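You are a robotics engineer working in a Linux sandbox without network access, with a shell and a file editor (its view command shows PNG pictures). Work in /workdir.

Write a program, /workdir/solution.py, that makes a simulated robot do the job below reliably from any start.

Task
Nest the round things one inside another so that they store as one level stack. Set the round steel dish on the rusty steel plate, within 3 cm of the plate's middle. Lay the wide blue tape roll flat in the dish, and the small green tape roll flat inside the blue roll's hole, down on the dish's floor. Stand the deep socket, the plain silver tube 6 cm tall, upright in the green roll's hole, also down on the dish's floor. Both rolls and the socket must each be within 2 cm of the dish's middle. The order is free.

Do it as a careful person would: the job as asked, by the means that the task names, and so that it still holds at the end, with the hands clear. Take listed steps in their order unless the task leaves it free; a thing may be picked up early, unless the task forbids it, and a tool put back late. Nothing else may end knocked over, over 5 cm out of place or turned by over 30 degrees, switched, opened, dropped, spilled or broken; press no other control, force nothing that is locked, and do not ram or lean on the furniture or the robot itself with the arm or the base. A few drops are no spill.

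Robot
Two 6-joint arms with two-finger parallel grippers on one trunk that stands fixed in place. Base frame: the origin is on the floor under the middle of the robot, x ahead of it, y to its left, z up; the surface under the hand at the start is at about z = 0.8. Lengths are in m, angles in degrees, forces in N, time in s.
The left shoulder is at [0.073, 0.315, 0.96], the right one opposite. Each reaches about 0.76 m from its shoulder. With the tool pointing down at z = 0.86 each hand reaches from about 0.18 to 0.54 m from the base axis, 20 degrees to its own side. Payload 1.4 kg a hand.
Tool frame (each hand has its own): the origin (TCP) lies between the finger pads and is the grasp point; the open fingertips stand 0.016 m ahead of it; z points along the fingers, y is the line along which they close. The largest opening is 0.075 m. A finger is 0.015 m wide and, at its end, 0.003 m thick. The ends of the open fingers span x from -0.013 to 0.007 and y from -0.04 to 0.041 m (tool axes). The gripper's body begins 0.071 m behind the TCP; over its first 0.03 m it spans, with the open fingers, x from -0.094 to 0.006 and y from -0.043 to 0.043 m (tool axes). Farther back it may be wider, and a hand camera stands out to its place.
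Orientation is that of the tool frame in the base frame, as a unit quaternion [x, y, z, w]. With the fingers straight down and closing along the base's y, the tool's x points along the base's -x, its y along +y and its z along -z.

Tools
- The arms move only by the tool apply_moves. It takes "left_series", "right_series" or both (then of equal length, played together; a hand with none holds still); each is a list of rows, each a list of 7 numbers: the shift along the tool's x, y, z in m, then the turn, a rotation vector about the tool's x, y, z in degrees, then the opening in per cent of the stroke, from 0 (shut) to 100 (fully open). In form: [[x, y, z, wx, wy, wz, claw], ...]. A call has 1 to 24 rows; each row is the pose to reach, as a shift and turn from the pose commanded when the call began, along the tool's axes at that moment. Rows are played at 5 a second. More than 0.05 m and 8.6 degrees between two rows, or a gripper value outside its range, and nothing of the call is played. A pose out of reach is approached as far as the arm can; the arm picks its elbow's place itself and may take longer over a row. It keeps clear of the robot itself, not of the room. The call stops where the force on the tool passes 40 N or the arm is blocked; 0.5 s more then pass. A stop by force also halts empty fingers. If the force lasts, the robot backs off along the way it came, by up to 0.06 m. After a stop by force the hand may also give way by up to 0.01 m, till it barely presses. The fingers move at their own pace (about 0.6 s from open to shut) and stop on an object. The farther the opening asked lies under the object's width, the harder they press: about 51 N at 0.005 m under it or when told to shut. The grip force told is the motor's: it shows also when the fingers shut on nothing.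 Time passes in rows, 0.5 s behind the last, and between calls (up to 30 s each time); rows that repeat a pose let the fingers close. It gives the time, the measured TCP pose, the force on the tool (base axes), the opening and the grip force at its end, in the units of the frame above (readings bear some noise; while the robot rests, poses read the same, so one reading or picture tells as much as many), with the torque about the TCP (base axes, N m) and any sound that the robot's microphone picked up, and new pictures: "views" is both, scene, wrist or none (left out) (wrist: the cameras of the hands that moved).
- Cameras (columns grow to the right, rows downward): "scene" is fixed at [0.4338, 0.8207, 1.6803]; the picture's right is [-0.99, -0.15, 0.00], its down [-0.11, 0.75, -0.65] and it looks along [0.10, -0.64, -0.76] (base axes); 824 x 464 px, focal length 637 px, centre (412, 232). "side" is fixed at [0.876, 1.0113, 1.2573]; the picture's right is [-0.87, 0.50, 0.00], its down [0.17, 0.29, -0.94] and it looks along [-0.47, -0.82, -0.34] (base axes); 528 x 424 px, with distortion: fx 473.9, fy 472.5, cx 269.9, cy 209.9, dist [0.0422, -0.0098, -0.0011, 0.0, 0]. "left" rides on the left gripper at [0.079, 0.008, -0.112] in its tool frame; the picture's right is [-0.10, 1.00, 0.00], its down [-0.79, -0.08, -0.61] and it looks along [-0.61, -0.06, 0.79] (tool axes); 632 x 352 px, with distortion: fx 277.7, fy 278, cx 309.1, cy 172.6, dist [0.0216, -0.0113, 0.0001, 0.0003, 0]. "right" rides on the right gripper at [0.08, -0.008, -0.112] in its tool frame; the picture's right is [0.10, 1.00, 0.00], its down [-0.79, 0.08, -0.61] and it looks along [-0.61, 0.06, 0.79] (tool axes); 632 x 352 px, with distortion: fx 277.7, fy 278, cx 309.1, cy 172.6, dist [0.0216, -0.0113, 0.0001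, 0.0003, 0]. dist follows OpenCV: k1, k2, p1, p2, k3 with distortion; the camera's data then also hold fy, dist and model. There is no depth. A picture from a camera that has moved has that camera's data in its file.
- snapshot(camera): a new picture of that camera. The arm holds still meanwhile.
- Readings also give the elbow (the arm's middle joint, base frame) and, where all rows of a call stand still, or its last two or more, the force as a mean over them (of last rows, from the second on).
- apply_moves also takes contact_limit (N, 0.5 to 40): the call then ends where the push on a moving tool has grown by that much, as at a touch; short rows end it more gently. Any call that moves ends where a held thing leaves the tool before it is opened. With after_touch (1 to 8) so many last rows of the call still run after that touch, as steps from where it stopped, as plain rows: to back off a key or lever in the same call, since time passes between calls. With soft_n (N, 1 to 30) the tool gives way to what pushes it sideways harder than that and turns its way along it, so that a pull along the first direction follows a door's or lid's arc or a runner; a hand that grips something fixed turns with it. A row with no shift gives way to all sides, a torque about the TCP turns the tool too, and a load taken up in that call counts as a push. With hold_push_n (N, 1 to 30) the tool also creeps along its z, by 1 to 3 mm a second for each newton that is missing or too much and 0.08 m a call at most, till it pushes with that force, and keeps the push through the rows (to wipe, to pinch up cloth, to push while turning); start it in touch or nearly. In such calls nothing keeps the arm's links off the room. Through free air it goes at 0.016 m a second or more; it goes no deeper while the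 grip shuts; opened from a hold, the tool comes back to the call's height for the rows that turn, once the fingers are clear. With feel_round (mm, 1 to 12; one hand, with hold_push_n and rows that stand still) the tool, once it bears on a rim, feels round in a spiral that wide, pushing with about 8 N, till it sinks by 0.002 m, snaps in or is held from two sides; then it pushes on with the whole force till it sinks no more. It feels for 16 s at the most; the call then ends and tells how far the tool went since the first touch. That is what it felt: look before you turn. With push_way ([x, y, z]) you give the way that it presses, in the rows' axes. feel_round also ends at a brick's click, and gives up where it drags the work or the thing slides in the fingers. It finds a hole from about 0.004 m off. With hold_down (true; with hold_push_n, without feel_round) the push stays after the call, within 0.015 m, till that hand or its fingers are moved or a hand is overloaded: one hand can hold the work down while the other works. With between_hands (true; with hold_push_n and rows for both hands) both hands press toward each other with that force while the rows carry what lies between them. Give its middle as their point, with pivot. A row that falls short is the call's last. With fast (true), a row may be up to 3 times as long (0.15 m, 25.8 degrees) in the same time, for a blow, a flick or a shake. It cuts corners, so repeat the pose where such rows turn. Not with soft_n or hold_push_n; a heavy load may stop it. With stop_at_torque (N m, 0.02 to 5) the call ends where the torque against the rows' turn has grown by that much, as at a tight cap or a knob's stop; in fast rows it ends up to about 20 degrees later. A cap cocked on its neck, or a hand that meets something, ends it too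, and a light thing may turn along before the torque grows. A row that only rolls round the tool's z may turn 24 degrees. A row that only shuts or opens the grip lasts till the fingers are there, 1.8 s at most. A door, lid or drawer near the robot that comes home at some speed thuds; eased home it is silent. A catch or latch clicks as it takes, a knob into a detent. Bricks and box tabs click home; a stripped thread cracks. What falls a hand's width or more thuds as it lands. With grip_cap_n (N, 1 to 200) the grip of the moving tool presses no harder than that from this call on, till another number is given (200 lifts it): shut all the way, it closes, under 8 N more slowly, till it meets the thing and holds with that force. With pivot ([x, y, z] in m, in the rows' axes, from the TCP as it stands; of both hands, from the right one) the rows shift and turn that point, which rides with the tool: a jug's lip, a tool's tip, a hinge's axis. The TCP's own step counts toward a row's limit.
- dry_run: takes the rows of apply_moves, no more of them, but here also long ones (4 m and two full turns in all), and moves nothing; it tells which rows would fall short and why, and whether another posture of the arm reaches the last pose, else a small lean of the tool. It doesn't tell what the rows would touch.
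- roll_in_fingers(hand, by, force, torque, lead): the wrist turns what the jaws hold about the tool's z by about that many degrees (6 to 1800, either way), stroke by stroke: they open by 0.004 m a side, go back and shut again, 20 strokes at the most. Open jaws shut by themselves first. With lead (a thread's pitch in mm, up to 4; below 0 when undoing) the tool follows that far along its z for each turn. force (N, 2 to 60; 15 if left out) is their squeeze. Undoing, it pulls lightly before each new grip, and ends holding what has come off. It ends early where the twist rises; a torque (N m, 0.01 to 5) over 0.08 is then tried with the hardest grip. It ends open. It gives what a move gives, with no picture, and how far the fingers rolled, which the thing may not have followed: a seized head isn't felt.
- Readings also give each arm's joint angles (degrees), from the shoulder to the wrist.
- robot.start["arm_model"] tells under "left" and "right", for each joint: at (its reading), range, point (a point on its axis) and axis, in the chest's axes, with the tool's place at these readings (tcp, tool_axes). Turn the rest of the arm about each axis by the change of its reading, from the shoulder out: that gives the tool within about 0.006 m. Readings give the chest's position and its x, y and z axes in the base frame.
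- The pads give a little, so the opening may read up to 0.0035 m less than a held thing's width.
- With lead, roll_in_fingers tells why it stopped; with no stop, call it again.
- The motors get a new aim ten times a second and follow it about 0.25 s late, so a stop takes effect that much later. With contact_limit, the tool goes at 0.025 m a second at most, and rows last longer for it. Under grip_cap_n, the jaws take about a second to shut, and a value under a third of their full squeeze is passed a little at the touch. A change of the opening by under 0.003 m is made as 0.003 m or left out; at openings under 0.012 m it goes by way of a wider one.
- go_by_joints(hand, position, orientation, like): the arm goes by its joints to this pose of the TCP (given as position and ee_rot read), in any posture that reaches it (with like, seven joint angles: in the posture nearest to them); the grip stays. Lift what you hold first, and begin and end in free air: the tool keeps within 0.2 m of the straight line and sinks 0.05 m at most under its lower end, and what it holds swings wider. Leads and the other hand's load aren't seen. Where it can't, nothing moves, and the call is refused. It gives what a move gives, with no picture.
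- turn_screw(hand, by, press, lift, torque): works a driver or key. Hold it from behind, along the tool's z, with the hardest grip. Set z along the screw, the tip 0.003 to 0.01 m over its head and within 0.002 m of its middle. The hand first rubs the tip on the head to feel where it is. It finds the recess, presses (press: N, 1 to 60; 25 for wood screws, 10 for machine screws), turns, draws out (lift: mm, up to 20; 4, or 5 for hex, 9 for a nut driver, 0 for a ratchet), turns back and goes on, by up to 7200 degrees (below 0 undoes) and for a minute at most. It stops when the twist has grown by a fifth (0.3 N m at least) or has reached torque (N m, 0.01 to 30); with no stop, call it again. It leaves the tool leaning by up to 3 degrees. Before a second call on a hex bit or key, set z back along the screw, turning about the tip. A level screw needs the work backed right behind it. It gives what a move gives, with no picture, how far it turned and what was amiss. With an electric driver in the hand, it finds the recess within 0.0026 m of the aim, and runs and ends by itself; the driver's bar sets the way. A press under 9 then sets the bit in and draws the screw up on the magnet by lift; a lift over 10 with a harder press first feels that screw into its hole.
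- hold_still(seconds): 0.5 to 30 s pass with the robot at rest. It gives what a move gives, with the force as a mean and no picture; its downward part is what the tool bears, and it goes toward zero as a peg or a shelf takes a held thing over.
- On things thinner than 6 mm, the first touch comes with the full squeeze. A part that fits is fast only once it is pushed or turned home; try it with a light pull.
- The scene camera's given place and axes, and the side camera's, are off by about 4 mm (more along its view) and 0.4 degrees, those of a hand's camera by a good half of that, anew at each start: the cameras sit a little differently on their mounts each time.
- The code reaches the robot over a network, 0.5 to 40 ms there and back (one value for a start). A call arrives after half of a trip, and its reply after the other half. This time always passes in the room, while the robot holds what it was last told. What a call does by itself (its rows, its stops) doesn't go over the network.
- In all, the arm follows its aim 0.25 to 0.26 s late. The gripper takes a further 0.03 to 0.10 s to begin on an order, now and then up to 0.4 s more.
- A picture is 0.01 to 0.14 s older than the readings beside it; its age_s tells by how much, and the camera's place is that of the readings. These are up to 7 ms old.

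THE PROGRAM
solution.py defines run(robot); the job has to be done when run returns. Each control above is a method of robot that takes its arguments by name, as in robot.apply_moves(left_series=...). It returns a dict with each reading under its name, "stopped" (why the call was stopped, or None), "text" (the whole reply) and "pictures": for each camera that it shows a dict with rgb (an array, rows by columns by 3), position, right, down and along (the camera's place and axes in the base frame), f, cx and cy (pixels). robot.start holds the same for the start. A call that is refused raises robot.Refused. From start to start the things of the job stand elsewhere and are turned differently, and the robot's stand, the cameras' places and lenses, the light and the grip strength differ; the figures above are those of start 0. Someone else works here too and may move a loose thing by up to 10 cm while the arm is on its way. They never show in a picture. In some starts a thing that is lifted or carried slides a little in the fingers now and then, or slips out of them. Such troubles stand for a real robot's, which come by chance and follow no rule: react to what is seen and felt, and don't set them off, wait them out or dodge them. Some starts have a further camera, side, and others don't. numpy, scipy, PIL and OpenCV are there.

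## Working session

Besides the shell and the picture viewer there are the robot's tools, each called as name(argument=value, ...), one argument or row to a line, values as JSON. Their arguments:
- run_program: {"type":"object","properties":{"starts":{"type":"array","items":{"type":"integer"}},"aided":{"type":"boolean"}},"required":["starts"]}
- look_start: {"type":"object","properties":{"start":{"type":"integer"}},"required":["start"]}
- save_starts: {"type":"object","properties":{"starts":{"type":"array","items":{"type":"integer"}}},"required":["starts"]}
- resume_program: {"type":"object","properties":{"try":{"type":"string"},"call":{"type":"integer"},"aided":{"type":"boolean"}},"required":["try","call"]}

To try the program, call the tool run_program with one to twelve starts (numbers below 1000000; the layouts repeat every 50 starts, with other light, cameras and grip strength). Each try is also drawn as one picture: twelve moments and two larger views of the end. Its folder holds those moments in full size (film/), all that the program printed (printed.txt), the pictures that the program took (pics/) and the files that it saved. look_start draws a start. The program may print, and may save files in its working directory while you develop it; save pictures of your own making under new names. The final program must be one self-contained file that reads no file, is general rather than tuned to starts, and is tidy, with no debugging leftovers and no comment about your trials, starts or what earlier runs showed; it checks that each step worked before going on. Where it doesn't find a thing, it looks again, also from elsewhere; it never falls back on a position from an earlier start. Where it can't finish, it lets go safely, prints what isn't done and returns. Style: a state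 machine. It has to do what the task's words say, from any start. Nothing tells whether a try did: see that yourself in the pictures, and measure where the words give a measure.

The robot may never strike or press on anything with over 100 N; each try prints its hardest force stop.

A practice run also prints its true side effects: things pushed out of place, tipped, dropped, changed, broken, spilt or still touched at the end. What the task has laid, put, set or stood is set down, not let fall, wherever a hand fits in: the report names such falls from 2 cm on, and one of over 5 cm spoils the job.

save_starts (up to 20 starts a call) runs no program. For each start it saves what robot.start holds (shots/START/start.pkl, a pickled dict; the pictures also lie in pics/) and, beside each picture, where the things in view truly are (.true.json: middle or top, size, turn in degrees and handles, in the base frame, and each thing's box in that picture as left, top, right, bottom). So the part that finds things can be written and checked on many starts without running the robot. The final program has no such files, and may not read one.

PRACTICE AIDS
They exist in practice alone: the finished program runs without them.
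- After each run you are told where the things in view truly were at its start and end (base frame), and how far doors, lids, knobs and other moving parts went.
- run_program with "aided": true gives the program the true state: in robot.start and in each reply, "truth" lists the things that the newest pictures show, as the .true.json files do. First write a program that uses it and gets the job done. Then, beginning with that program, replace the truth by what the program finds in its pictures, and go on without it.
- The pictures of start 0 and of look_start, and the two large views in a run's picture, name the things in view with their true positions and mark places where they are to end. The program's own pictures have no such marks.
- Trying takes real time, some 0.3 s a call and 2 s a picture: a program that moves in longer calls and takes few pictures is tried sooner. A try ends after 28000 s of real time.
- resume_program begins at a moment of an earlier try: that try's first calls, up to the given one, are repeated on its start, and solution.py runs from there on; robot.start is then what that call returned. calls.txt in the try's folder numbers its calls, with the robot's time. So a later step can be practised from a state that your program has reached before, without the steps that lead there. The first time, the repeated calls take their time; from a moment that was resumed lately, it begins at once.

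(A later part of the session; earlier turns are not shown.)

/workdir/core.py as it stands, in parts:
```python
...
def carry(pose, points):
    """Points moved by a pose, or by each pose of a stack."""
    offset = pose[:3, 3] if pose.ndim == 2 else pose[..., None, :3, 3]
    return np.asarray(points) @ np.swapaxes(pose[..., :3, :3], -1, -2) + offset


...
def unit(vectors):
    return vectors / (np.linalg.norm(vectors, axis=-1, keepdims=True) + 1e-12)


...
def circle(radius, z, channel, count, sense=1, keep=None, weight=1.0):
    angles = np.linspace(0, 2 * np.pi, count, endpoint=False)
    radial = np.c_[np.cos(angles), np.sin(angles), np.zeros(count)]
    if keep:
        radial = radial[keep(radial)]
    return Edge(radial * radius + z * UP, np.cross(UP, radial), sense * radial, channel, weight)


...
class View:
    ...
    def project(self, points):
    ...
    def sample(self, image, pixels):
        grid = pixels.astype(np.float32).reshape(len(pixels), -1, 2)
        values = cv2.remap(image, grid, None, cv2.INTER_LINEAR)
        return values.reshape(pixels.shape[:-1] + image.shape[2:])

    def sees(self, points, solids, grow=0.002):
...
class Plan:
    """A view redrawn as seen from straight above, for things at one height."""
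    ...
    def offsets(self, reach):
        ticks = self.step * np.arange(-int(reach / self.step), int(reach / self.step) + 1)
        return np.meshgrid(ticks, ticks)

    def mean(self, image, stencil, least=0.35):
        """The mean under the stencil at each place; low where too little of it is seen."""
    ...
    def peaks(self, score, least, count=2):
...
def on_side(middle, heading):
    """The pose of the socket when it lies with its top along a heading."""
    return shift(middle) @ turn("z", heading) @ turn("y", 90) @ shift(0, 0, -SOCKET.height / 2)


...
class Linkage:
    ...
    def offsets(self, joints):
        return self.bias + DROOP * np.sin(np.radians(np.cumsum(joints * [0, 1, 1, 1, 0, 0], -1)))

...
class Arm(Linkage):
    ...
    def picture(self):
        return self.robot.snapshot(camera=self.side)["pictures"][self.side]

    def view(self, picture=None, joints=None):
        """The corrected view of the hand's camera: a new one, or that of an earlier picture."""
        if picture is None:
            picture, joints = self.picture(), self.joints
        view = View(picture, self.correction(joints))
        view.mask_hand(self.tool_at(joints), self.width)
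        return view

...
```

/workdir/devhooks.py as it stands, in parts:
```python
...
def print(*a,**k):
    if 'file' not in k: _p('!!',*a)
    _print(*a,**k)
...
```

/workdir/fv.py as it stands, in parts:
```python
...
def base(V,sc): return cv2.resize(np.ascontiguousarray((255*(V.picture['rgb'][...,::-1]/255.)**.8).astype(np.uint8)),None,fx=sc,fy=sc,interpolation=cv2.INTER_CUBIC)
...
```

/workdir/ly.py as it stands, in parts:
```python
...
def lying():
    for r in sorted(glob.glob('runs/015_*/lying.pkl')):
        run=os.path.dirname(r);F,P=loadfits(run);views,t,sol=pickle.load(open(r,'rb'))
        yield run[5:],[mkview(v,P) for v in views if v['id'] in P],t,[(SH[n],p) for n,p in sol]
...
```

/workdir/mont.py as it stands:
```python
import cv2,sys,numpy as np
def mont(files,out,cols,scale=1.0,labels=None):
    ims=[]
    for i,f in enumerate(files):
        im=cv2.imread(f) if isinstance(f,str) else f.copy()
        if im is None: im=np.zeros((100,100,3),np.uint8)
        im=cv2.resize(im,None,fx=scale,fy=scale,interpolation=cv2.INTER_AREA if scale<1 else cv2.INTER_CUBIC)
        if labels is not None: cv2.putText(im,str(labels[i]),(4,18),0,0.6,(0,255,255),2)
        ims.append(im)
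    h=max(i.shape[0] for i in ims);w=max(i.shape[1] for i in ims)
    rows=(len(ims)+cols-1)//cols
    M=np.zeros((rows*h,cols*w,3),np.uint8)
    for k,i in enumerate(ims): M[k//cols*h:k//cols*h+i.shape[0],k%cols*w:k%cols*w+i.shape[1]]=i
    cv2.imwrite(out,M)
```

```bash
cd /workdir && cat devhooks.py inj_data.py watchdog.py br.sh ed.py ly.py ly2.py tp.py t3.py; ls runs | tail -30; nproc
```

```text
# ======== dev hooks
import time as _time, pickle as _pk, traceback as _tb
np.set_printoptions(precision=1,suppress=True,linewidth=200)
_T0=_time.time();_S={'t':0,'n':0,'pic':0,'truth':{}};_FITS=[]
_NAMES={'steel plate':PLATE,'steel parts dish':DISH,'masking tape':BLUE,'insulating tape':GREEN,'deep socket':SOCKET}
_LOG=open('log.txt','w')
def _p(*a): print(f"[{_S['n']} t{_S['t']:.0f} r{_time.time()-_T0:.0f}]",*a,flush=True,file=_LOG)
_print=print
def print(*a,**k):
    if 'file' not in k: _p('!!',*a)
    _print(*a,**k)
def _truth(d):
    for t in d.get('truth') or []:
        if t['name'] in _NAMES:
            k=_NAMES[t['name']];o=_S['truth'].get(k);_S['truth'][k]=t;j=_S.get('job')
            if o and j and not (j.arm.load and j.thing is k) and (np.linalg.norm(np.subtract(o['centre'],t['centre']))>.02 or abs(o['tilt']-t['tilt'])>15): _p('MOVED',k.name,np.array(o['centre'])*1000,np.array(t['centre'])*1000,'yaw',o['yaw'],t['yaw'],'tilt',t['tilt'])
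class _Robot:
    def __init__(s,r): s.r=r;s.start=r.start;s.Refused=r.Refused;_truth(r.start)
    def __getattr__(s,k):
        def call(**kw):
            d=getattr(s.r,k)(**kw);_S['n']+=1;_S['t']=d.get('t',_S['t']);_truth(d)
            for p in (d.get('pictures') or {}).values(): p['id']=_S['n']
            if d.get('stopped'): _p('STOP',d['stopped'])
            return d
        return call
def _wrap(cls,name,after=None,before=None):
    f=getattr(cls,name)
    def g(s,*a,**k):
        if before: before(s,*a,**k)
        r=f(s,*a,**k)
        if after: after(s,r,*a,**k)
        return r
    setattr(cls,name,g)
for _st in State:
    if _st is not State.END: _wrap(Job,_st.name.lower(),before=lambda s,n=_st.name:_p('==',n,s.thing.name if s.thing else ''))
def _tilt(T): return round(float(np.degrees(np.arccos(np.clip(-T[2,2],-1,1)))))
def _plan(s,r):
    t=s.transfer
    if t: _p('plan',t.arm.side,'cost %.1f'%t.cost,'tilt',_tilt(t.grasp.tool),'spot',None if t.spot is None else t.spot[:2,3]*1000,'q',t.arm.joints_for(s.scene.poses[s.thing]@t.pick@t.grasp.tool))
_wrap(Job,'plan',_plan)
_wrap(Job,'calibrate',lambda s,r,arm,m:_p('cal',arm.side,'views',len(r),'bias',arm.bias,'mount',difference(arm.mount,np.eye(4))[:3]*1000,'edge %.0f'%(s.scene.edge*1000)))
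def _gl(s,r,tool,*a,**k):
    if VERBOSE: _p('  glide',s.side,tool[:3,3]*1000,'err',difference(s.tool,tool)*np.r_[[1000]*3,[1]*3],'sag',s.sag)
_wrap(Arm,'glide',_gl)
_wrap(Arm,'settle',lambda s,r,tool,*a:_p('  settled',tool[:3,3]*1000,'err',difference(s.tool,tool)*np.r_[[1000]*3,[1]*3]))
_wrap(Arm,'grip',lambda s,r,o:_p('  grip',o,'width',s.width))
_wrap(Arm,'travel',lambda s,r,g,*a:_p('  travel',s.side,s.tool[:3,3]*1000,'tilt',_tilt(s.tool),'dq',s.joints-g))
_fit=fit
_fitw=fit_widely
def fit(*a,**k):
    r=_fit(*a,**k)
    return r if _S.get('wide') else _note(r,'fit',*a)
_fitr=fit_resting
def fit_resting(*a):
    _S['wide']=1;r=_fitr(*a);_S['wide']=0
    return _note(r,'fit',*a,RESTING)
def fit_widely(*a):
    _S['wide']=1;r=_fitw(*a);_S['wide']=0
    return _note(r,'wide',*a)
def _note(r,kind,shape,guess,view,solids,spread,*a):
    if isinstance(shape,Fingers): return r
    views=[view];kind='seat' if spread is SEATED else 'hand' if kind=='fit' and spread is not RESTING else kind
    c=carry(r.pose,[0,0,shape.height/2]);t=_S['truth'].get(shape);pid=[v.picture.get('id',0) for v in views]
    _p('    '+kind,shape.name,pid,'at',r.pose[:3,3]*1000,'slope %.1f share %.2f shown %.2f'%(slope(r.pose),r.share,r.shown),'moved',(r.pose[:3,3]-guess[:3,3])*1000,*(('TRUE err',(c-t['centre'])*1000,t['tilt']) if t else ()))
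    _FITS.append(dict(kind=kind,args=a,name=shape.name,guess=guess,spread=spread,pose=r.pose,share=r.share,shown=r.shown,truth=t,solids=[(s.name,p) for s,p in solids],
        views=[dict(id=v.picture.get('id',0),pose=v.pose,free=np.packbits(v.free>0),cam={k:x for k,x in v.picture.items() if k!='rgb'}) for v in views]))
    for v in views: _PICS.setdefault((v.picture.get('id',0),v.picture['rgb'].shape),v.picture['rgb'])
    return r
_wrap(Job,'survey',lambda s,r:_p('furniture',{k.name:v[:2,3]*1000 for k,v in s.scene.furniture.items()}))
_wrap(Job,'check',lambda s,r:_p('nested',[k.name for k in ORDER if k in s.nested]))
_wrap(Job,'run',before=lambda s:_S.update(job=s))
_PLAY=[];_CAL=[]
_wrap(Arm,'play',lambda s,r,aims:_PLAY[-1].update(q1=s.joints),lambda s,aims:_PLAY.append(dict(side=s.side,q0=s.joints,a0=s.aim,aims=np.array(aims),sag=s.sag,load=s.load and s.load[0].name,n=_S['n'])))
_wrap(Arm,'view',lambda s,r,picture=None,joints=None:(_CAL.append((s.side,r.picture['id'],s.joints if joints is None else joints,s.width,{k:x for k,x in r.picture.items() if k!='rgb'},dict(_S['truth']))),_PICS.setdefault((r.picture['id'],r.picture['rgb'].shape),r.picture['rgb'])))
_PICS={};VERBOSE=False
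_run=run
def run(robot):
    try: _run(_Robot(robot))
    except Exception: print(_tb.format_exc())
    _pk.dump((_PLAY,[(*c[:5],{k.name:v for k,v in c[5].items()}) for c in _CAL]),open('play.pkl','wb'))
    _LOG.close();_pk.dump((_FITS,{k:cv2.imencode('.png',v)[1] for k,v in _PICS.items()}),open('fits.pkl','wb'))

def _collect(s):
    rng=np.random.default_rng(int(s.scene.edge*1e6))
    s.thing=SOCKET;s.rounds[SOCKET]=1;s.locate(SOCKET);s.direct=lambda p:True
    s.transfer=s.staged(s.scene.poses[SOCKET]);s.take_up(s.transfer.arm);s.locate(SOCKET,s.arm);s.grasp();arm=s.arm
    spots=[p for p,c in s.scene.free_spots(SOCKET) if p[0,3]>s.scene.edge+.12 and s.scene.room(p[:3,3]+.02*UP)>.09 and abs(p[1,3]-arm.base[1])<.25]
    for k in rng.permutation(len(spots)):
        tool=shift(spots[k][:3,3]+[0,0,.07])@aimed(arm.heading(spots[k][:3,3])+rng.uniform(-40,40),25,rng.uniform(-50,50))
        if np.isfinite(arm.strain(arm.joints_for(tool))): break
    s.go(arm.joints_for(tool));arm.load=None;arm.grip(.06);arm.glide(raised(arm.tool,.08));s.robot.hold_still(seconds=3)
    s.fixed_views();arm.view()
    for a in (arm,):
        for v in s.looks(np.array(_S['truth'][SOCKET]['centre']),SOCKET.reach,6): _p('truth',_S['truth'][SOCKET])
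        for v in s.looks(np.array(_S['truth'][SOCKET]['centre'])+[.05,.06,0],.1,2): pass
    s.park(arm)
    for v in s.fixed_views(): _PICS[(v.picture['id'],v.picture['rgb'].shape)]=v.picture['rgb']
    _pk.dump(([dict(id=v.picture['id'],pose=v.pose,free=np.packbits(v.free>0),cam={k:x for k,x in v.picture.items() if k!='rgb'}) for v in _VIEWS[-11:]],_S['truth'][SOCKET],[(a.name,p) for a,p in s.scene.standing()]),open('lying.pkl','wb'))
    return State.END
Job.choose=_collect
_VIEWS=[]
_wrap(View,'__init__',lambda s,r,*a:_VIEWS.append(s))
import os as _os, threading as _th
_t=_th.Timer(900,lambda:(print('WATCHDOG',flush=True),_os._exit(3)));_t.daemon=True;_t.start()
#!/bin/bash
# br.sh RUN from to [pattern]: very brief log
./lg.sh $1 ${2:-0} ${3:-9999} | grep -E "${4:-==|plan |!!|STOP|nested|MOVED}" | sed -e 's/moved \[[^]]*\]//;s/ t[0-9]*\]/]/;s/TRUE err/E/;s/share /s/;s/shown /v/;s/slope /sl/;s/  */ /g' | cut -c1-130
def sub(f,*pairs):
    f='/workdir/'+f;s=open(f).read()
    for a,b in pairs:
        assert s.count(a)==1,(f,a,s.count(a))
        s=s.replace(a,b)
    open(f,'w').write(s)
def between(f,a,b,new):
    f='/workdir/'+f;s=open(f).read();i=s.index(a);j=s.index(b,i)
    open(f,'w').write(s[:i]+new+s[j:])
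from fv import *
def lying():
    for r in sorted(glob.glob('runs/015_*/lying.pkl')):
        run=os.path.dirname(r);F,P=loadfits(run);views,t,sol=pickle.load(open(r,'rb'))
        yield run[5:],[mkview(v,P) for v in views if v['id'] in P],t,[(SH[n],p) for n,p in sol]
if __name__=='__main__':
    ims=[]
    for run,V,t,sol in lying():
        print(run,t,len(V))
        for v in [V[k] for k in (0,1,3,5,6,7,-2)]:
            sc=2 if v.picture['f']<400 else 4
            c=v.project(np.array([t['centre']]))[0];ims.append(cv2.getRectSubPix(base(v,sc),(230,200),tuple(c*sc)))
    mont(ims,'v/a.png',7)
from ly import *
import time
for run,V,t,sol in lying():
    c=np.array(t['centre']);print(run,t['yaw'])
    for v in V:
        t0=time.time();o=[]
        if not v.sees(c[None],sol)[0]: continue
        area=np.c_[c[:2]-.16,c[:2]+.16]
        for val,g in C.propose_lying(v,area,.8,sol):
            r=C.fit_resting(C.SOCKET,g,v,sol);m=C.carry(r.pose,[0,0,.03]);e=np.linalg.norm(m-c)*1000
            o.append('%s%.2f:%.2f/%.1f'%('' if e<15 else 'F',val,r.share,r.shown)+(' e%d h%d'%(e,np.degrees(np.arctan2(r.pose[1,2],r.pose[0,2]))) if e<15 else ''))
        print('  ',v.picture['f']>400,*o,sep=' | ')
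"""offline planning from the truth"""
from dev import *
import core as C,time,sys
np.set_printoptions(precision=0,suppress=True,linewidth=190)
N={'steel plate':C.PLATE,'steel parts dish':C.DISH,'masking tape':C.BLUE,'insulating tape':C.GREEN,'deep socket':C.SOCKET}
class R:
    class Refused(Exception): pass
def setup(s):
    d,T=load(s);r=R();r.start=d;j=C.Job(r);so=np.array(T['deep socket']['centre'])
    j.scene=sc=C.Scene(j.arms,C.shift(so[0]+.11,so[1]-.134,.8));sc.furniture[C.PAIL]=C.shift(so[0]-.044,so[1]-.515,.8)
    for n,sh in N.items():
        c=np.array(T[n]['centre']);sc.poses[sh]=C.shift(c-[0,0,sh.height/2])@C.turn('z',T[n]['yaw'] if sh is C.PLATE else 0)
    for a in j.arms: a.joints=C.PARKED.copy();a.follow=lambda p,*k,a=a:setattr(a,'joints',np.array(p[-1]))
    return j
def tilt(T): return round(float(np.degrees(np.arccos(np.clip(-T[2,2],-1,1)))))
def job(s,j=None):
    j=j or setup(s);sc=j.scene;o=[]
    for th in C.ORDER:
        j.thing=th
        for k in range(4):
            pose=sc.poses[th];t=(None if sc.boxed(pose) else j.direct(pose)) or j.staged(pose)
            try:
                if not t:
                    def pull(arm,hook,way): o.append('drag%d/%d'%(np.linalg.norm(way)*100,tilt(hook)));j.take_up(arm);j.go(arm.joints_for(C.raised(C.shift(pose[:3,3])@hook,.03)),0.);sc.put(th,C.shift(way)@pose);arm.joints=arm.joints_for(C.shift(way+pose[:3,3]+[0,0,.035])@hook)
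                    j.pull=pull;j.drag();continue
                j.take_up(t.arm);a=t.arm;j.transfer=t
                if not list(C.itertools.islice(sc.lookouts(a,C.carry(pose,th.height*C.UP),th.reach),1)): o.append('NOLOOK')
                hold=t.pick@t.grasp.tool;j.go(a.joints_for(C.shift(t.grasp.exit)@pose@hold),t.grasp.opening);sc.forget(th);a.load=th,C.inverse(hold);a.opening=0
                g=j.goal();c,put=j.landing(a,g,j.as_held());j.go(a.joints_for(C.raised(g,C.HOVER)@put@hold));a.load=None;a.opening=t.grasp.release;sc.put(th,g)
                o.append('%s%d:%.0f'%(a.side[0].upper(),tilt(t.grasp.tool),t.cost)+('>%d,%d'%((g[0,3]-sc.edge)*100,g[1,3]*100) if t.spot is not None else ''))
                if t.spot is None: break
            except C.Setback as e: o.append('FAIL(%s)'%e);j.arm.load=None;sc.put(th,sc.seat(th));break
        o.append('|')
    return o
if __name__=='__main__':
    for s in (map(int,sys.argv[1:]) if sys.argv[1:] else range(40)):
        t=time.time();print(s,*job(s),'%.0fs'%(time.time()-t),flush=True)
from tp import *
seen=set()
for s in range(40):
    j=setup(s);sc=j.scene;key=tuple(np.round(sc.poses[C.SOCKET][:2,3],2))
    if key in seen: continue
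    seen.add(key);pail=sc.furniture[C.PAIL];o=[]
    for arm,middle in ((j.arms[1],-.12),(j.arms[0],.2)):
        sc.furniture[C.PAIL]=C.shift(0.09*C.unit((arm.base-pail[:3,3])*[1,1,0]))@pail if arm.sign>0 else pail
        for x, y, swing, tl in ((0.15, 0.14, 0, 10), (0.15, 0.06, -40, 0), (0.17, 0.06, -35, 30), (0.18, 0.02, 0, 35),(0.17, 0, 35, 30), (0.15, 0, 40, 0), (0.15, -0.04, 0, 0), (0.15, -0.14, 0, 15)):
            r=''
            for back in (0,.04,.08):
                point=np.array([sc.edge+x-back/2,middle-arm.sign*(y-back),.8]);q=arm.joints_for(C.viewpoints(point,C.aimed(arm.heading(point)-arm.sign*swing,tl),.25))
                if not np.isfinite(arm.strain(q)): r+='J%d'%(1+np.minimum(q-C.LOWEST,C.HIGHEST-q).argmin());continue
                ob=sc.obstacles(arm);c=[arm.clearance(q,[x],.075) for x in ob]
                if min(c)>.03: r+='+';break
                r+=ob[np.argmin(c)][0].name.split()[-1][:2]
            o.append(r)
        o.append('|')
    print(s,key,*o)
012_start0
012_start1
012_start23
012_start25
012_start3
012_start5
013_start0
013_start17
013_start24
013_start5
014_start13
014_start16
014_start28
014_start30
014_start31
014_start9
015_start13
015_start30
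015_start31
015_start59
015_start60
015_start78
016_start16
016_start52
016_start56
016_start62
016_start69
016_start70
016_start76
016_start88
2
```

```bash
cd /workdir && cat fv.py dev.py | head -90; python3 ly.py; python3 ly2.py
```

```text
"""fv.py run id,id,... : draw logged fits on their pictures"""
from dev import *
import core as C,sys
SH={s.name:s for s in vars(C).values() if isinstance(s,(C.Round,C.Block))}
def loadfits(run):
    F,P=pickle.load(open(run+'/fits.pkl','rb'));return F,{k[0]:cv2.imdecode(v,1) for k,v in P.items()}
def mkview(v,P):
    V=C.View(dict(v['cam'],rgb=P[v['id']]));V.pose=v['pose'];V.free=np.unpackbits(v['free'])[:V.free.size].reshape(V.free.shape).astype(np.float32);return V
def draw(im,V,sh,pose,col,sc,sol=()):
    for e in sh.outline(C.carry(C.inverse(pose),V.eye)):
        if not len(e.points): continue
        p=C.carry(pose,e.points);k=V.sees(p,sol)&V.sees(p,[(sh,pose)],-.001)
        for u in V.project(p[k]): cv2.circle(im,tuple((((u+.5)*sc-.5)*16).astype(int)),14,col,-1,cv2.LINE_AA,4)
def base(V,sc): return cv2.resize(np.ascontiguousarray((255*(V.picture['rgb'][...,::-1]/255.)**.8).astype(np.uint8)),None,fx=sc,fy=sc,interpolation=cv2.INTER_CUBIC)
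if __name__=='__main__':
    run=glob.glob(f'runs/{sys.argv[1]}*')[0] if not os.path.isdir('runs/'+sys.argv[1]) else 'runs/'+sys.argv[1]
    F,P=loadfits(run);ids=[int(x) for x in sys.argv[2].split(',')];sc=float(sys.argv[3]) if len(sys.argv)>3 else 1.25;ims=[]
    for i in ids:
        im=None
        for f in F:
            for v in f['views']:
                if v['id']!=i: continue
                V=mkview(v,P);im=base(V,sc) if im is None else im
                draw(im,V,SH[f['name']],f['pose'],(0,255,0) if f['share']>.7 else (0,0,255),sc,[(SH[n],p) for n,p in f['solids']])
        ims.append(im if im is not None else np.zeros((9,9,3),np.uint8))
    mont(ims,'v/a.png',2,1,ids)
import json,pickle,glob,os,cv2
import numpy as np
from mont import mont
def load(s):
    d=pickle.load(open(f'shots/{s}/start.pkl','rb'))
    T={}
    for f in glob.glob(f'shots/{s}/pics/*.true.json'):
        for t in json.load(open(f))['things']: T.setdefault(t['name'],t)
    return d,T
def proj(p,P):
    R=np.array([p['right'],p['down'],p['along']]); q=(np.asarray(P,float)-np.array(p['position']))@R.T
    x=q[...,0]/q[...,2];y=q[...,1]/q[...,2]
    if 'dist' in p:
        k1,k2,p1,p2,k3=p['dist'];r2=x*x+y*y;s=1+k1*r2+k2*r2*r2
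        x,y=x*s+2*p1*x*y+p2*(r2+2*x*x),y*s+p1*(r2+2*y*y)+2*p2*x*y
    return np.stack([p['f']*x+p['cx'],p.get('fy',p['f'])*y+p['cy']],-1)
def ortho(p,c,z,half,res):
    n=int(2*half/res); u=(np.arange(n)-n/2+.5)*res
    Y,X=np.meshgrid(c[1]-u,c[0]-u)
    uv=proj(p,np.stack([X,Y,np.full_like(X,z)],-1)).astype(np.float32)
    return cv2.remap(np.ascontiguousarray(p['rgb'][...,::-1]),uv[...,0],uv[...,1],cv2.INTER_CUBIC)
def circ(c,r,z,n=90):
    a=np.linspace(0,2*np.pi,n); return np.stack([c[0]+r*np.cos(a),c[1]+r*np.sin(a),np.full(n,z)],-1)
def drawc(im,p,P,col,sc=1):
    q=(P-np.array(p['position']))@np.array(p['along'])
    if q.min()<0.02: return
    uv=proj(p,P)
    if np.abs(uv).max()>3000: return
    cv2.polylines(im,[(((uv+.5)*sc-.5)*16).astype(np.int32)],False,col,1,cv2.LINE_AA,4)
def rect(t,z):
    a=np.radians(t['yaw']);R=np.array([[np.cos(a),-np.sin(a)],[np.sin(a),np.cos(a)]])
    q=np.array([[1,1],[1,-1],[-1,-1],[-1,1],[1,1]])*[.085,.055]@R.T+t['centre'][:2]
    return np.c_[q,np.full(5,z)]
def overlay(p,T,sc=1):
    im=cv2.resize(np.ascontiguousarray(p['rgb'][...,::-1]),None,fx=sc,fy=sc,interpolation=cv2.INTER_CUBIC)
    for n,r,z in [('steel parts dish',.074,.842),('masking tape',.056,.825),('insulating tape',.031,.819),('deep socket',.0125,1.024)]:
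        drawc(im,p,circ(T[n]['centre'],r,z),(0,255,255),sc)
    drawc(im,p,rect(T['steel plate'],.812),(0,255,255),sc)
    return im
def pic(f):
    p=json.load(open(f[:-3]+'json'));p['rgb']=cv2.imread(f)[...,::-1].copy();return p
015_start13 {'name': 'deep socket', 'centre': [0.458, 0.446, 0.812], 'size': [0.025, 0.025, 0.06], 'yaw': -129.0, 'tilt': 90, 'foot_top_z': [0.798, 0.827]} 11
015_start30 {'name': 'deep socket', 'centre': [0.421, 0.154, 0.812], 'size': [0.025, 0.025, 0.06], 'yaw': 168.0, 'tilt': 90, 'foot_top_z': [0.798, 0.827]} 11
015_start31 {'name': 'deep socket', 'centre': [0.473, 0.351, 0.812], 'size': [0.025, 0.025, 0.06], 'yaw': -30.0, 'tilt': 90, 'foot_top_z': [0.795, 0.83]} 11
015_start59 {'name': 'deep socket', 'centre': [0.573, 0.324, 0.812], 'size': [0.025, 0.025, 0.06], 'yaw': 88.0, 'tilt': 90, 'foot_top_z': [0.795, 0.83]} 11
015_start60 {'name': 'deep socket', 'centre': [0.369, 0.189, 0.812], 'size': [0.025, 0.025, 0.06], 'yaw': -83.0, 'tilt': 90, 'foot_top_z': [0.798, 0.827]} 11
015_start13 -129.0
   | False | 1.07:0.46/0.2 e2 h141 | 1.07:0.53/0.5 e2 h-38 | F0.86:0.17/0.2 | F0.86:0.33/0.2
   | False | 1.20:0.36/0.9 e2 h129 | 1.20:0.36/0.8 e2 h-50 | F0.53:0.09/0.4 | F0.53:0.11/0.2
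   | False | 0.91:0.24/0.9 e8 h141 | 0.91:0.30/0.8 e8 h-38
   | False | 1.19:0.55/0.8 e5 h142 | 1.19:0.59/0.9 e5 h-37 | F0.54:0.22/0.4 | F0.54:0.15/0.7
   | False | 1.29:0.40/0.9 e7 h140 | 1.29:0.43/0.8 e7 h-39 | F0.51:0.17/0.3 | F0.51:0.51/0.3
   | False | 1.31:0.41/0.8 e7 h142 | 1.31:0.51/0.9 e8 h-37 | F0.53:0.00/0.1 | F0.53:0.00/0.1
   | False | 1.02:0.31/0.9 e1 h137 | 1.02:0.50/0.8 e4 h-39 | F0.51:0.23/0.4 | F0.51:0.28/0.2
   | False | 1.03:0.41/0.9 e5 h141 | 1.03:0.36/0.8 e3 h-47 | F0.51:0.20/0.8 | F0.51:0.16/0.6
   | False | 1.08:0.44/0.7 e3 h149 | 1.08:0.46/0.8 e5 h-38 | F0.51:0.59/0.4 | F0.51:0.41/0.2
   | True | 1.03:0.87/0.8 e12 h141 | 1.03:0.80/0.9 e12 h-38 | F0.65:0.56/0.3 | F0.65:0.40/0.4
015_start30 168.0
   | False | 0.75:0.46/0.3 e5 h78 | 0.75:0.49/0.5 e5 h-101 | F0.62:0.31/0.7 | F0.62:0.39/0.5
   | False | F0.70:0.30/0.2 | F0.70:0.44/0.5 | 0.65:0.83/0.9 e2 h77 | 0.65:0.85/0.8 e2 h-102
   | False | 0.68:0.78/0.8 e2 h79 | 0.68:0.81/0.9 e2 h-101 | F0.66:0.33/0.4 | F0.66:0.68/0.3
   | False | 0.58:0.22/0.9 e6 h78 | 0.58:0.33/0.8 e6 h-101 | F0.56:0.26/0.9 | F0.56:0.30/0.8
   | False | F0.77:0.30/0.5 | F0.77:0.44/0.5 | 0.73:0.76/0.8 e2 h79 | 0.73:0.76/0.9 e2 h-100
   | False | F0.72:0.32/0.8 | F0.72:0.36/0.7 | 0.71:0.38/0.9 e3 h78 | 0.71:0.58/0.8 e2 h-105
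   | False | 0.73:0.78/0.9 e0 h77 | 0.73:0.80/0.8 e0 h-102 | F0.72:0.37/0.4 | F0.72:0.21/0.5
   | False | F0.76:0.25/0.5 | F0.76:0.44/0.5 | 0.75:0.61/0.9 e2 h77 | 0.75:0.74/0.8 e2 h-102
   | False | 0.77:0.63/0.5 e2 h77 | 0.77:0.64/0.3 e2 h-102 | F0.65:0.00/0.3 | F0.65:0.00/0.1
   | True | F0.89:0.30/0.9 | F0.89:0.60/0.8 | F0.71:0.42/0.5 | F0.71:0.37/0.4
   | True | 0.87:0.74/0.9 e9 h77 | 0.87:0.99/0.8 e9 h-102 | F0.79:0.47/0.9 | F0.79:0.40/0.8
015_start31 -30.0
   | False | 0.98:0.71/0.5 e2 h63 | 0.98:0.46/0.2 e5 h-119 | F0.48:0.33/0.8 | F0.48:0.18/0.9
   | False | 0.96:0.71/0.8 e0 h59 | 0.96:0.56/0.9 e0 h-119
   | False | 0.85:0.42/0.8 e9 h63 | 0.85:0.31/0.9 e9 h-120 | F0.63:0.41/0.1 | F0.63:0.39/0.1
   | False | 0.91:0.67/0.9 e2 h55 | 0.91:0.71/0.8 e1 h-124 | F0.52:0.63/0.3 | F0.52:0.64/0.5
   | False | 0.99:0.67/0.8 e0 h60 | 0.99:0.55/0.9 e0 h-119 | F0.50:0.23/0.9 | F0.50:0.45/0.8
   | False | 1.11:0.76/0.9 e1 h60 | 1.11:0.77/0.8 e3 h-119 | F0.86:0.15/0.2 | F0.86:0.27/0.4
   | False | 1.00:0.60/0.8 e2 h62 | 1.00:0.39/0.9 e2 h-117 | F0.55:0.33/0.8 | F0.55:0.17/0.9
   | False | 0.98:0.63/0.7 e1 h59 | 0.98:0.63/0.8 e1 h-120
   | False | 0.88:0.48/0.6 e5 h59 | 0.88:0.51/0.3 e5 h-120 | F0.49:0.26/0.8 | F0.49:0.14/0.9
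   | True | 0.94:0.84/0.8 e12 h60 | 0.94:0.88/0.9 e12 h-119 | F0.75:0.95/0.3 | F0.75:0.46/0.2
   | True | 0.85:0.77/0.9 e9 h59 | 0.85:0.80/0.8 e8 h-121 | F0.80:0.53/0.9 | F0.80:0.54/0.8
015_start59 88.0
   | False | F0.88:0.00/0.1 | F0.88:0.02/0.2 | F0.85:0.00/0.1 | F0.85:0.00/0.0
   | False | 0.89:0.36/0.9 e9 h176 | 0.89:0.42/0.8 e9 h-2 | F0.63:0.41/0.5 | F0.63:0.54/0.2
   | False | 0.95:0.55/0.9 e2 h177 | 0.95:0.62/0.8 e2 h-2 | F0.47:0.14/0.0 | F0.47:0.21/0.1
   | False | 0.99:0.70/0.8 e2 h-5 | 0.99:0.67/0.9 e2 h174 | F0.65:0.75/0.2 | F0.65:0.96/0.6
   | False | 0.77:0.46/0.9 e3 h175 | 0.77:0.62/0.8 e1 h-2 | F0.73:0.33/0.4 | F0.73:0.18/0.5
   | False | F0.82:0.30/0.9 | 0.82:0.80/0.8 e3 h-2 | F0.73:0.09/0.1 | F0.73:0.14/0.2
   | False | 0.87:0.67/0.7 e4 h177 | 0.87:0.70/0.7 e4 h-2 | F0.79:0.36/0.7 | F0.79:0.34/0.3
   | True | 1.10:0.67/0.8 e2 h179 | 1.10:0.71/0.9 e2 h-3 | 0.51:0.66/0.9 e12 h-2 | F0.51:0.38/0.8
   | True | F0.91:0.40/0.8 | F0.91:0.63/0.5 | 0.76:0.95/0.8 e3 h176 | 0.76:0.95/0.9 e3 h-2
015_start60 -83.0
   | False | F0.94:0.23/0.4 | F0.94:0.27/0.5 | F0.75:0.33/0.4 | F0.75:0.27/0.2
   | False | F0.93:0.42/0.6 | F0.93:0.55/0.3 | 0.80:0.76/0.7 e4 h7 | 0.80:0.73/0.7 e4 h-173
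   | False | F0.82:0.54/0.5 | F0.82:0.68/0.3 | 0.63:0.73/0.8 e3 h7 | 0.63:0.64/0.9 e3 h-172
   | False | F0.78:0.57/0.5 | F0.78:0.54/0.5 | F0.45:0.17/0.5 | F0.45:0.40/0.5
   | False | F0.88:0.31/0.3 | F0.88:0.24/0.4 | 0.83:0.73/0.8 e3 h7 | 0.83:0.60/0.9 e3 h-172
   | False | F0.89:0.41/0.6 | F0.89:0.37/0.6 | F0.85:0.38/0.4 | F0.85:0.40/0.5
   | False | 0.89:0.82/0.8 e2 h8 | 0.89:0.76/0.9 e2 h-172 | F0.83:0.47/0.3 | F0.83:0.26/0.4
   | False | F0.86:0.41/0.6 | F0.86:0.56/0.4 | F0.83:0.52/0.3 | F0.83:0.45/0.3
   | True | F0.99:0.60/0.8 | F0.99:0.55/0.5 | 0.77:0.84/0.9 e6 h6 | 0.77:0.81/0.8 e7 h-170
   | True | F1.02:0.38/0.9 | F1.02:0.48/0.6 | F0.99:0.58/0.9 | F0.99:0.56/0.8
```

View /workdir/v/a.png

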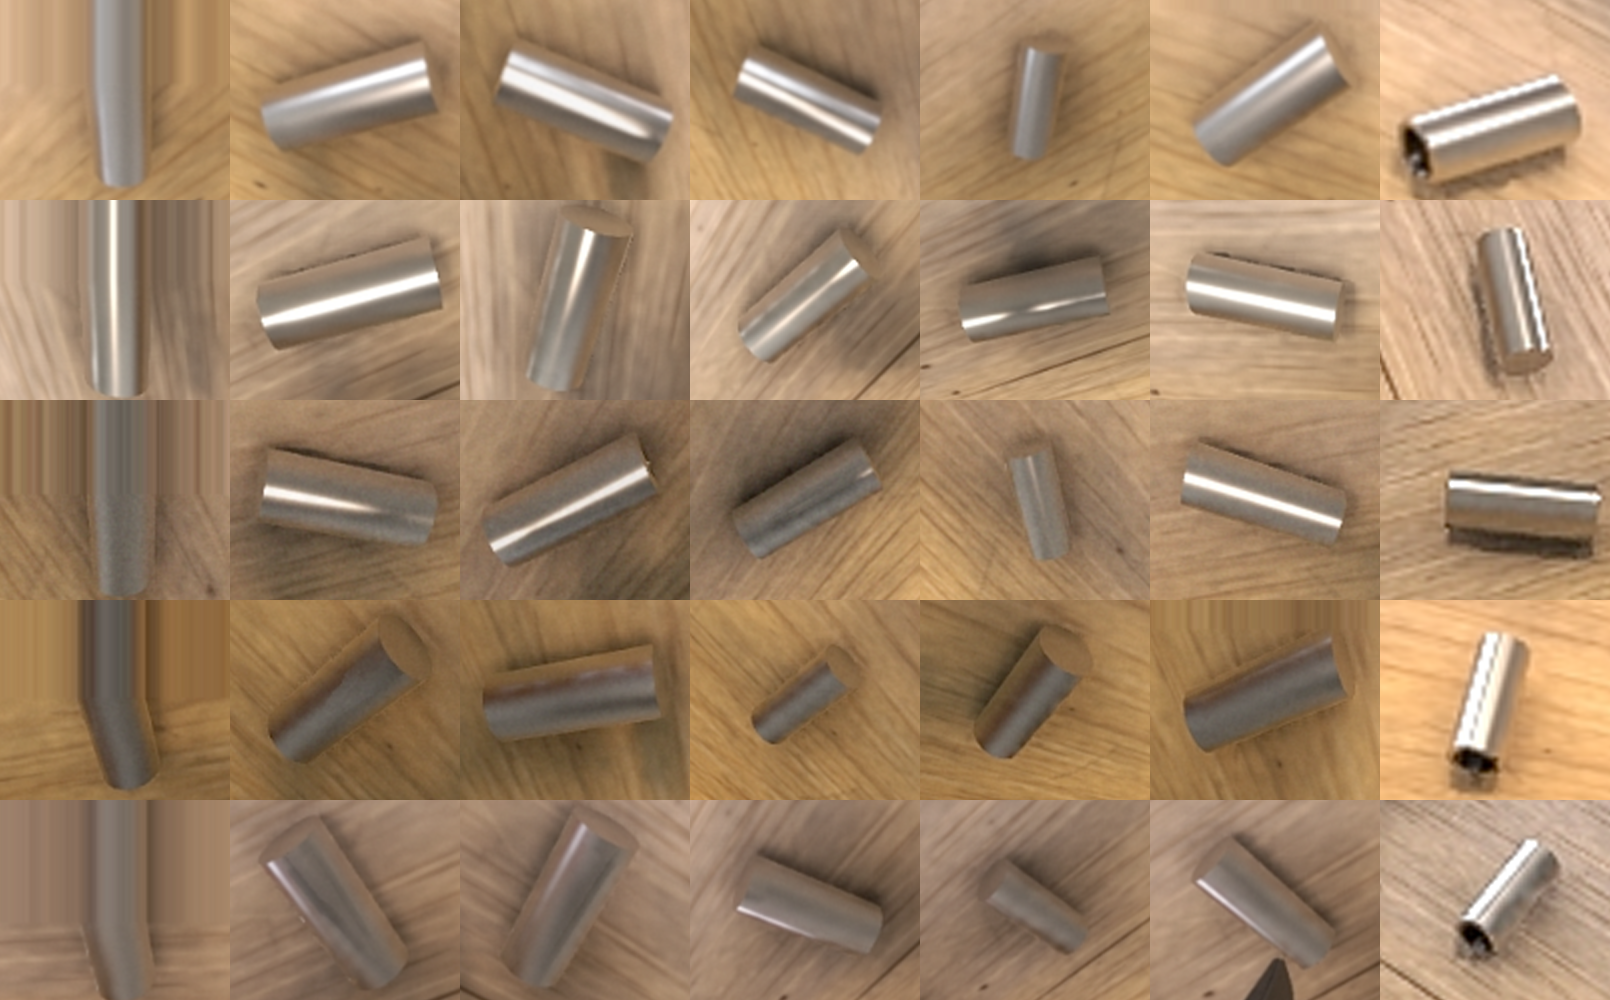

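```bash
cd /workdir && cat > ly3.py <<'EOF'
from ly import *
import time,sys
S=C.SOCKET
def lying_scores(view,area,solids):
    plan=C.Plan(view,area,C.TABLE+1.75*S.outer,0.0015,solids)
    if plan.seen.sum()<50: return []
    r,g,b=np.moveaxis(view.sample(view.rgb,plan.pixels),-1,0);warmth=(r-b)/(r+g+b+40)
    wood=warmth/np.median(warmth[plan.seen>0])
    x,y=plan.offsets(0.05);sc=[];parts=[]
    for h in range(0,180,6):
        a=np.radians(h);u,v=x*np.cos(a)+y*np.sin(a),y*np.cos(a)-x*np.sin(a)
        def patch(im,cu,cv,lu,lv,least): return plan.mean(im,(abs(u-cu)<lu)&(abs(v-cv)<lv),least)
        grey=np.clip(1-np.abs(wood),0,1);w=np.clip(wood,0,1)
        inside=np.array([patch(grey,cu,0,.009,.007,.7) for cu in (-.019,0,.019)])
        sides=np.array([patch(w,*p,.3) for p in ((0,.018,.028,.006),(0,-.018,.028,.006),(.039,0,.007,.012),(-.039,0,.007,.012))])
        sc.append((inside.min(0)+inside.mean(0))/2+(sides.min(0)+sides.mean(0))/2-1)
    sc=np.array(sc)
    return [(val,plan.points[i],6*sc[:,i[0],i[1]].argmax()) for val,i in plan.peaks(sc.max(0),0.0)]
if __name__=='__main__':
  for run,V,t,sol in lying():
    c=np.array(t['centre']);print(run,(t['yaw']+90)%180)
    for v in V:
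        t0=time.time();o=[]
        if not v.sees(c[None],sol)[0]: continue
        area=np.c_[c[:2]-.2,c[:2]+.2]
        for val,p,h in lying_scores(v,area,sol):
            e=np.linalg.norm((p-c)[:2])*1000
            o.append('%s%.2f'%('' if e<20 else 'F',val)+(' e%d h%d'%(e,h) if e<20 else ''))
        print('  ',int(v.picture['f']>400),*o,'%.1fs'%(time.time()-t0),sep=' | ',end='  ##')
    print()
EOF
python3 ly3.py
```

```text
015_start13 141.0
   | 0 | F0.12 | F0.04 | 1.3s  ##   | 0 | 0.75 e6 h138 | F0.14 | 1.3s  ##   | 0 | 0.65 e2 h144 | F0.10 | 1.3s  ##   | 0 | 0.64 e6 h138 | F0.10 | 1.3s  ##   | 0 | 0.78 e6 h138 | F0.12 | 1.3s  ##   | 0 | 0.65 e9 h138 | F0.10 | 1.4s  ##   | 0 | 0.69 e4 h144 | F0.10 | 1.3s  ##   | 0 | 0.66 e3 h144 | F0.15 | 1.3s  ##   | 0 | 0.67 e4 h138 | F0.10 | 1.4s  ##   | 1 | 0.69 e10 h144 | F0.23 | 1.3s  ##
015_start30 78.0
   | 0 | F0.42 | F0.33 | 1.3s  ##   | 0 | 0.54 e6 h78 | F0.32 | 1.3s  ##   | 0 | 0.54 e3 h78 | F0.17 | 1.3s  ##   | 0 | 0.52 e3 h78 | F0.41 | 1.3s  ##   | 0 | 0.58 e4 h78 | F0.40 | 1.3s  ##   | 0 | 0.52 e3 h78 | F0.27 | 1.3s  ##   | 0 | 0.48 e6 h78 | F0.33 | 1.3s  ##   | 0 | 0.53 e5 h78 | F0.44 | 1.3s  ##   | 0 | F0.44 | 0.36 e10 h90 | 1.3s  ##   | 1 | 0.53 e9 h78 | F0.42 | 1.3s  ##   | 1 | 0.48 e12 h72 | F0.32 | 1.3s  ##
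015_start31 60.0
   | 0 | 0.09 e17 h12 | F0.08 | 1.4s  ##   | 0 | 0.51 e2 h60 | F0.08 | 1.4s  ##   | 0 | 0.53 e2 h60 | F0.11 | 1.3s  ##   | 0 | 0.62 e4 h60 | F0.15 | 1.3s  ##   | 0 | 0.49 e3 h60 | F0.09 | 1.3s  ##   | 0 | 0.51 e5 h60 | F0.13 | 1.3s  ##   | 0 | 0.50 e3 h60 | F0.26 | 1.3s  ##   | 0 | 0.55 e4 h60 | F0.18 | 1.3s  ##   | 0 | 0.32 e7 h78 | F0.08 | 1.4s  ##   | 1 | 0.59 e10 h60 | F0.28 | 1.4s  ##   | 1 | 0.67 e12 h60 | F0.33 | 1.4s  ##
015_start59 178.0
   | 0 | 0.60 e2 h0 | F0.29 | 1.3s  ##   | 0 | 0.61 e2 h0 | F0.20 | 1.3s  ##   | 0 | 0.63 e3 h0 | F0.34 | 1.4s  ##   | 0 | 0.60 e1 h0 | F0.32 | 1.4s  ##   | 0 | 0.64 e2 h0 | F0.32 | 1.3s  ##   | 0 | 0.56 e5 h0 | F0.30 | 1.4s  ##   | 0 | 0.68 e0 h0 | F0.36 | 1.3s  ##   | 1 | 0.72 e6 h0 | F0.22 | 1.4s  ##   | 1 | 0.42 e5 h174 | F0.38 | 1.3s  ##
015_start60 7.0
   | 0 | 0.41 e3 h12 | F0.23 | 1.3s  ##   | 0 | 0.56 e5 h6 | F0.37 | 1.4s  ##   | 0 | 0.37 e4 h12 | F0.13 | 1.3s  ##   | 0 | 0.31 e4 h6 | F0.25 | 1.3s  ##   | 0 | 0.44 e2 h12 | F0.31 | 1.3s  ##   | 0 | 0.38 e3 h12 | F0.25 | 1.4s  ##   | 0 | 0.46 e2 h12 | F0.29 | 1.4s  ##   | 0 | 0.37 e5 h0 | F0.09 | 1.4s  ##   | 1 | 0.58 e8 h6 | F0.36 | 1.4s  ##   | 1 | 0.72 e7 h6 | F0.41 | 1.4s  ##
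```

```bash
cd /workdir && cat > ly4.py <<'EOF'
from ly3 import *
ims=[];lab=[]
for run,V,t,sol in lying():
    c=np.array(t['centre'])
    for v in V[1::2]:
        if not v.sees(c[None],sol)[0]: continue
        area=np.c_[c[:2]-.2,c[:2]+.2]
        for val,p,h in lying_scores(v,area,sol):
            e=np.linalg.norm((p-c)[:2])*1000
            if (e>20 and val>.25) or (e<20 and val<.45):
                sc=1.5 if v.picture['f']<400 else 3;im=base(v,sc)
                a=np.radians(h);d=np.array([np.cos(a),np.sin(a),0])*.03
                u=v.project(np.array([p-d,p+d]))*sc
                for q in u: cv2.circle(im,tuple(q.astype(int)),2,(0,0,255) if e>20 else (0,255,0),-1)
                ims.append(cv2.getRectSubPix(im,(230,200),tuple(u.mean(0))));lab.append('%.2f'%val)
mont(ims,'v/a.png',6,1,lab)
EOF
python3 ly4.py
```

```text
(no output)
```

View /workdir/v/a.png

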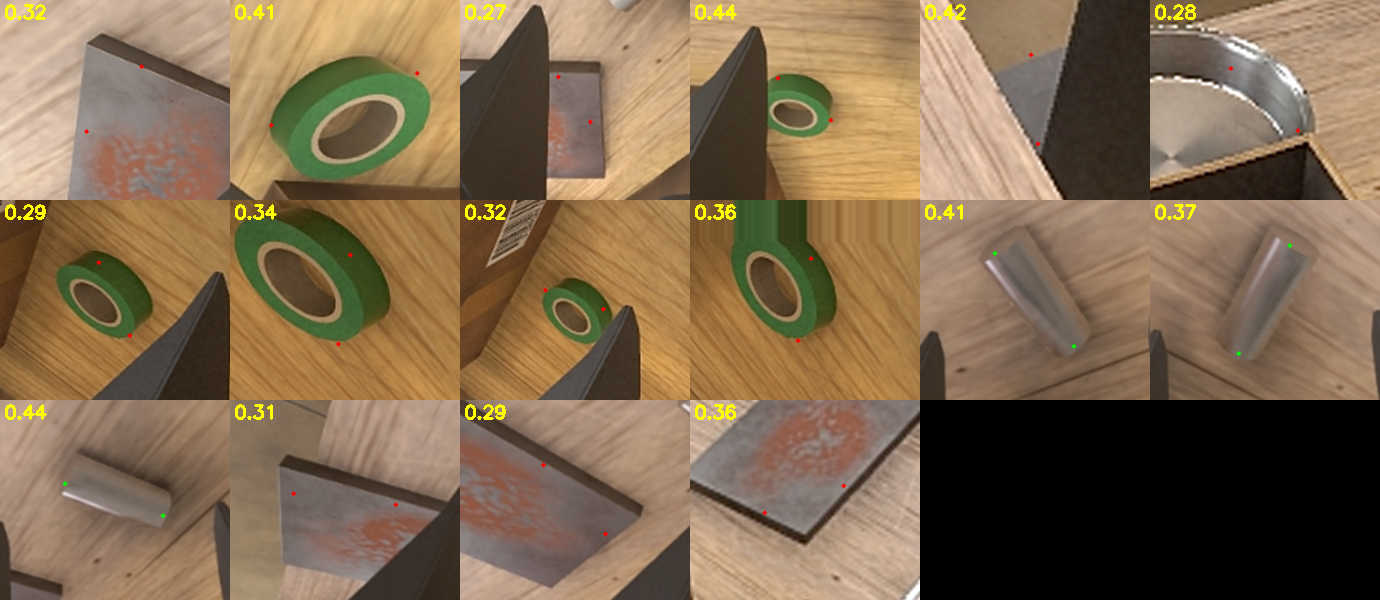

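```bash
cd /workdir && cat > ly5.py <<'EOF'
from ly3 import *
for run,V,t,sol in lying():
    c=np.array(t['centre']);print(run,(t['yaw']+90)%180,end=': ')
    for v in V:
        if not v.sees(c[None],sol)[0]: continue
        for val,p,h in lying_scores(v,np.c_[c[:2]-.08,c[:2]+.08],sol)[:1]:
            if val<.3: continue
            m=np.r_[p[:2],.8125];pose=C.on_side(m,h);f=C.unit(v.eye-m)@pose[:3,2]
            if f<0: h+=180;pose=C.on_side(m,h);f=-f
            if f<.3: continue
            disc=np.vstack([C.circle(r,.06,'',12).points for r in (.003,.006,.009)])
            b=v.sample(v.rgb.sum(-1),v.project(C.carry(pose,disc)));w=v.sample(v.rgb.sum(-1),v.project(C.circle(.05,.8,'',48).points+m*[1,1,0]))
            print('%s h%d f%.2f %.2f/%.2f'%('FH'[v.picture['f']<400],h,f,np.percentile(b,15)/np.median(w),np.median(b)/np.median(w)),end=' | ')
    print()
EOF
python3 ly5.py
```

```text
015_start13 141.0: H h144 f0.46 0.78/0.82 | H h144 f0.42 0.75/0.79 | H h144 f0.33 0.90/0.93 | F h324 f0.46 0.12/0.26 | 
015_start30 78.0: H h258 f0.32 0.29/0.59 | H h78 f0.44 0.63/0.68 | H h78 f0.41 0.64/0.69 | F h78 f0.46 0.54/0.56 | F h78 f0.80 0.58/0.62 | 
015_start31 60.0: H h240 f0.50 0.63/0.69 | H h240 f0.43 0.74/0.78 | H h258 f0.30 0.76/0.86 | F h60 f0.88 0.17/0.21 | 
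015_start59 178.0: H h180 f0.58 0.80/0.83 | H h180 f0.46 0.69/0.77 | H h180 f0.31 0.76/0.79 | H h180 f0.56 0.72/0.75 | H h180 f0.65 0.77/0.88 | H h180 f0.34 0.87/0.92 | F h0 f0.53 0.09/0.21 | F h354 f0.55 0.02/0.05 | 
015_start60 7.0: H h192 f0.35 0.70/0.73 | H h192 f0.41 0.79/0.84 | H h186 f0.61 0.79/0.82 | H h192 f0.45 0.68/0.71 | F h6 f0.55 0.09/0.27 | 
```

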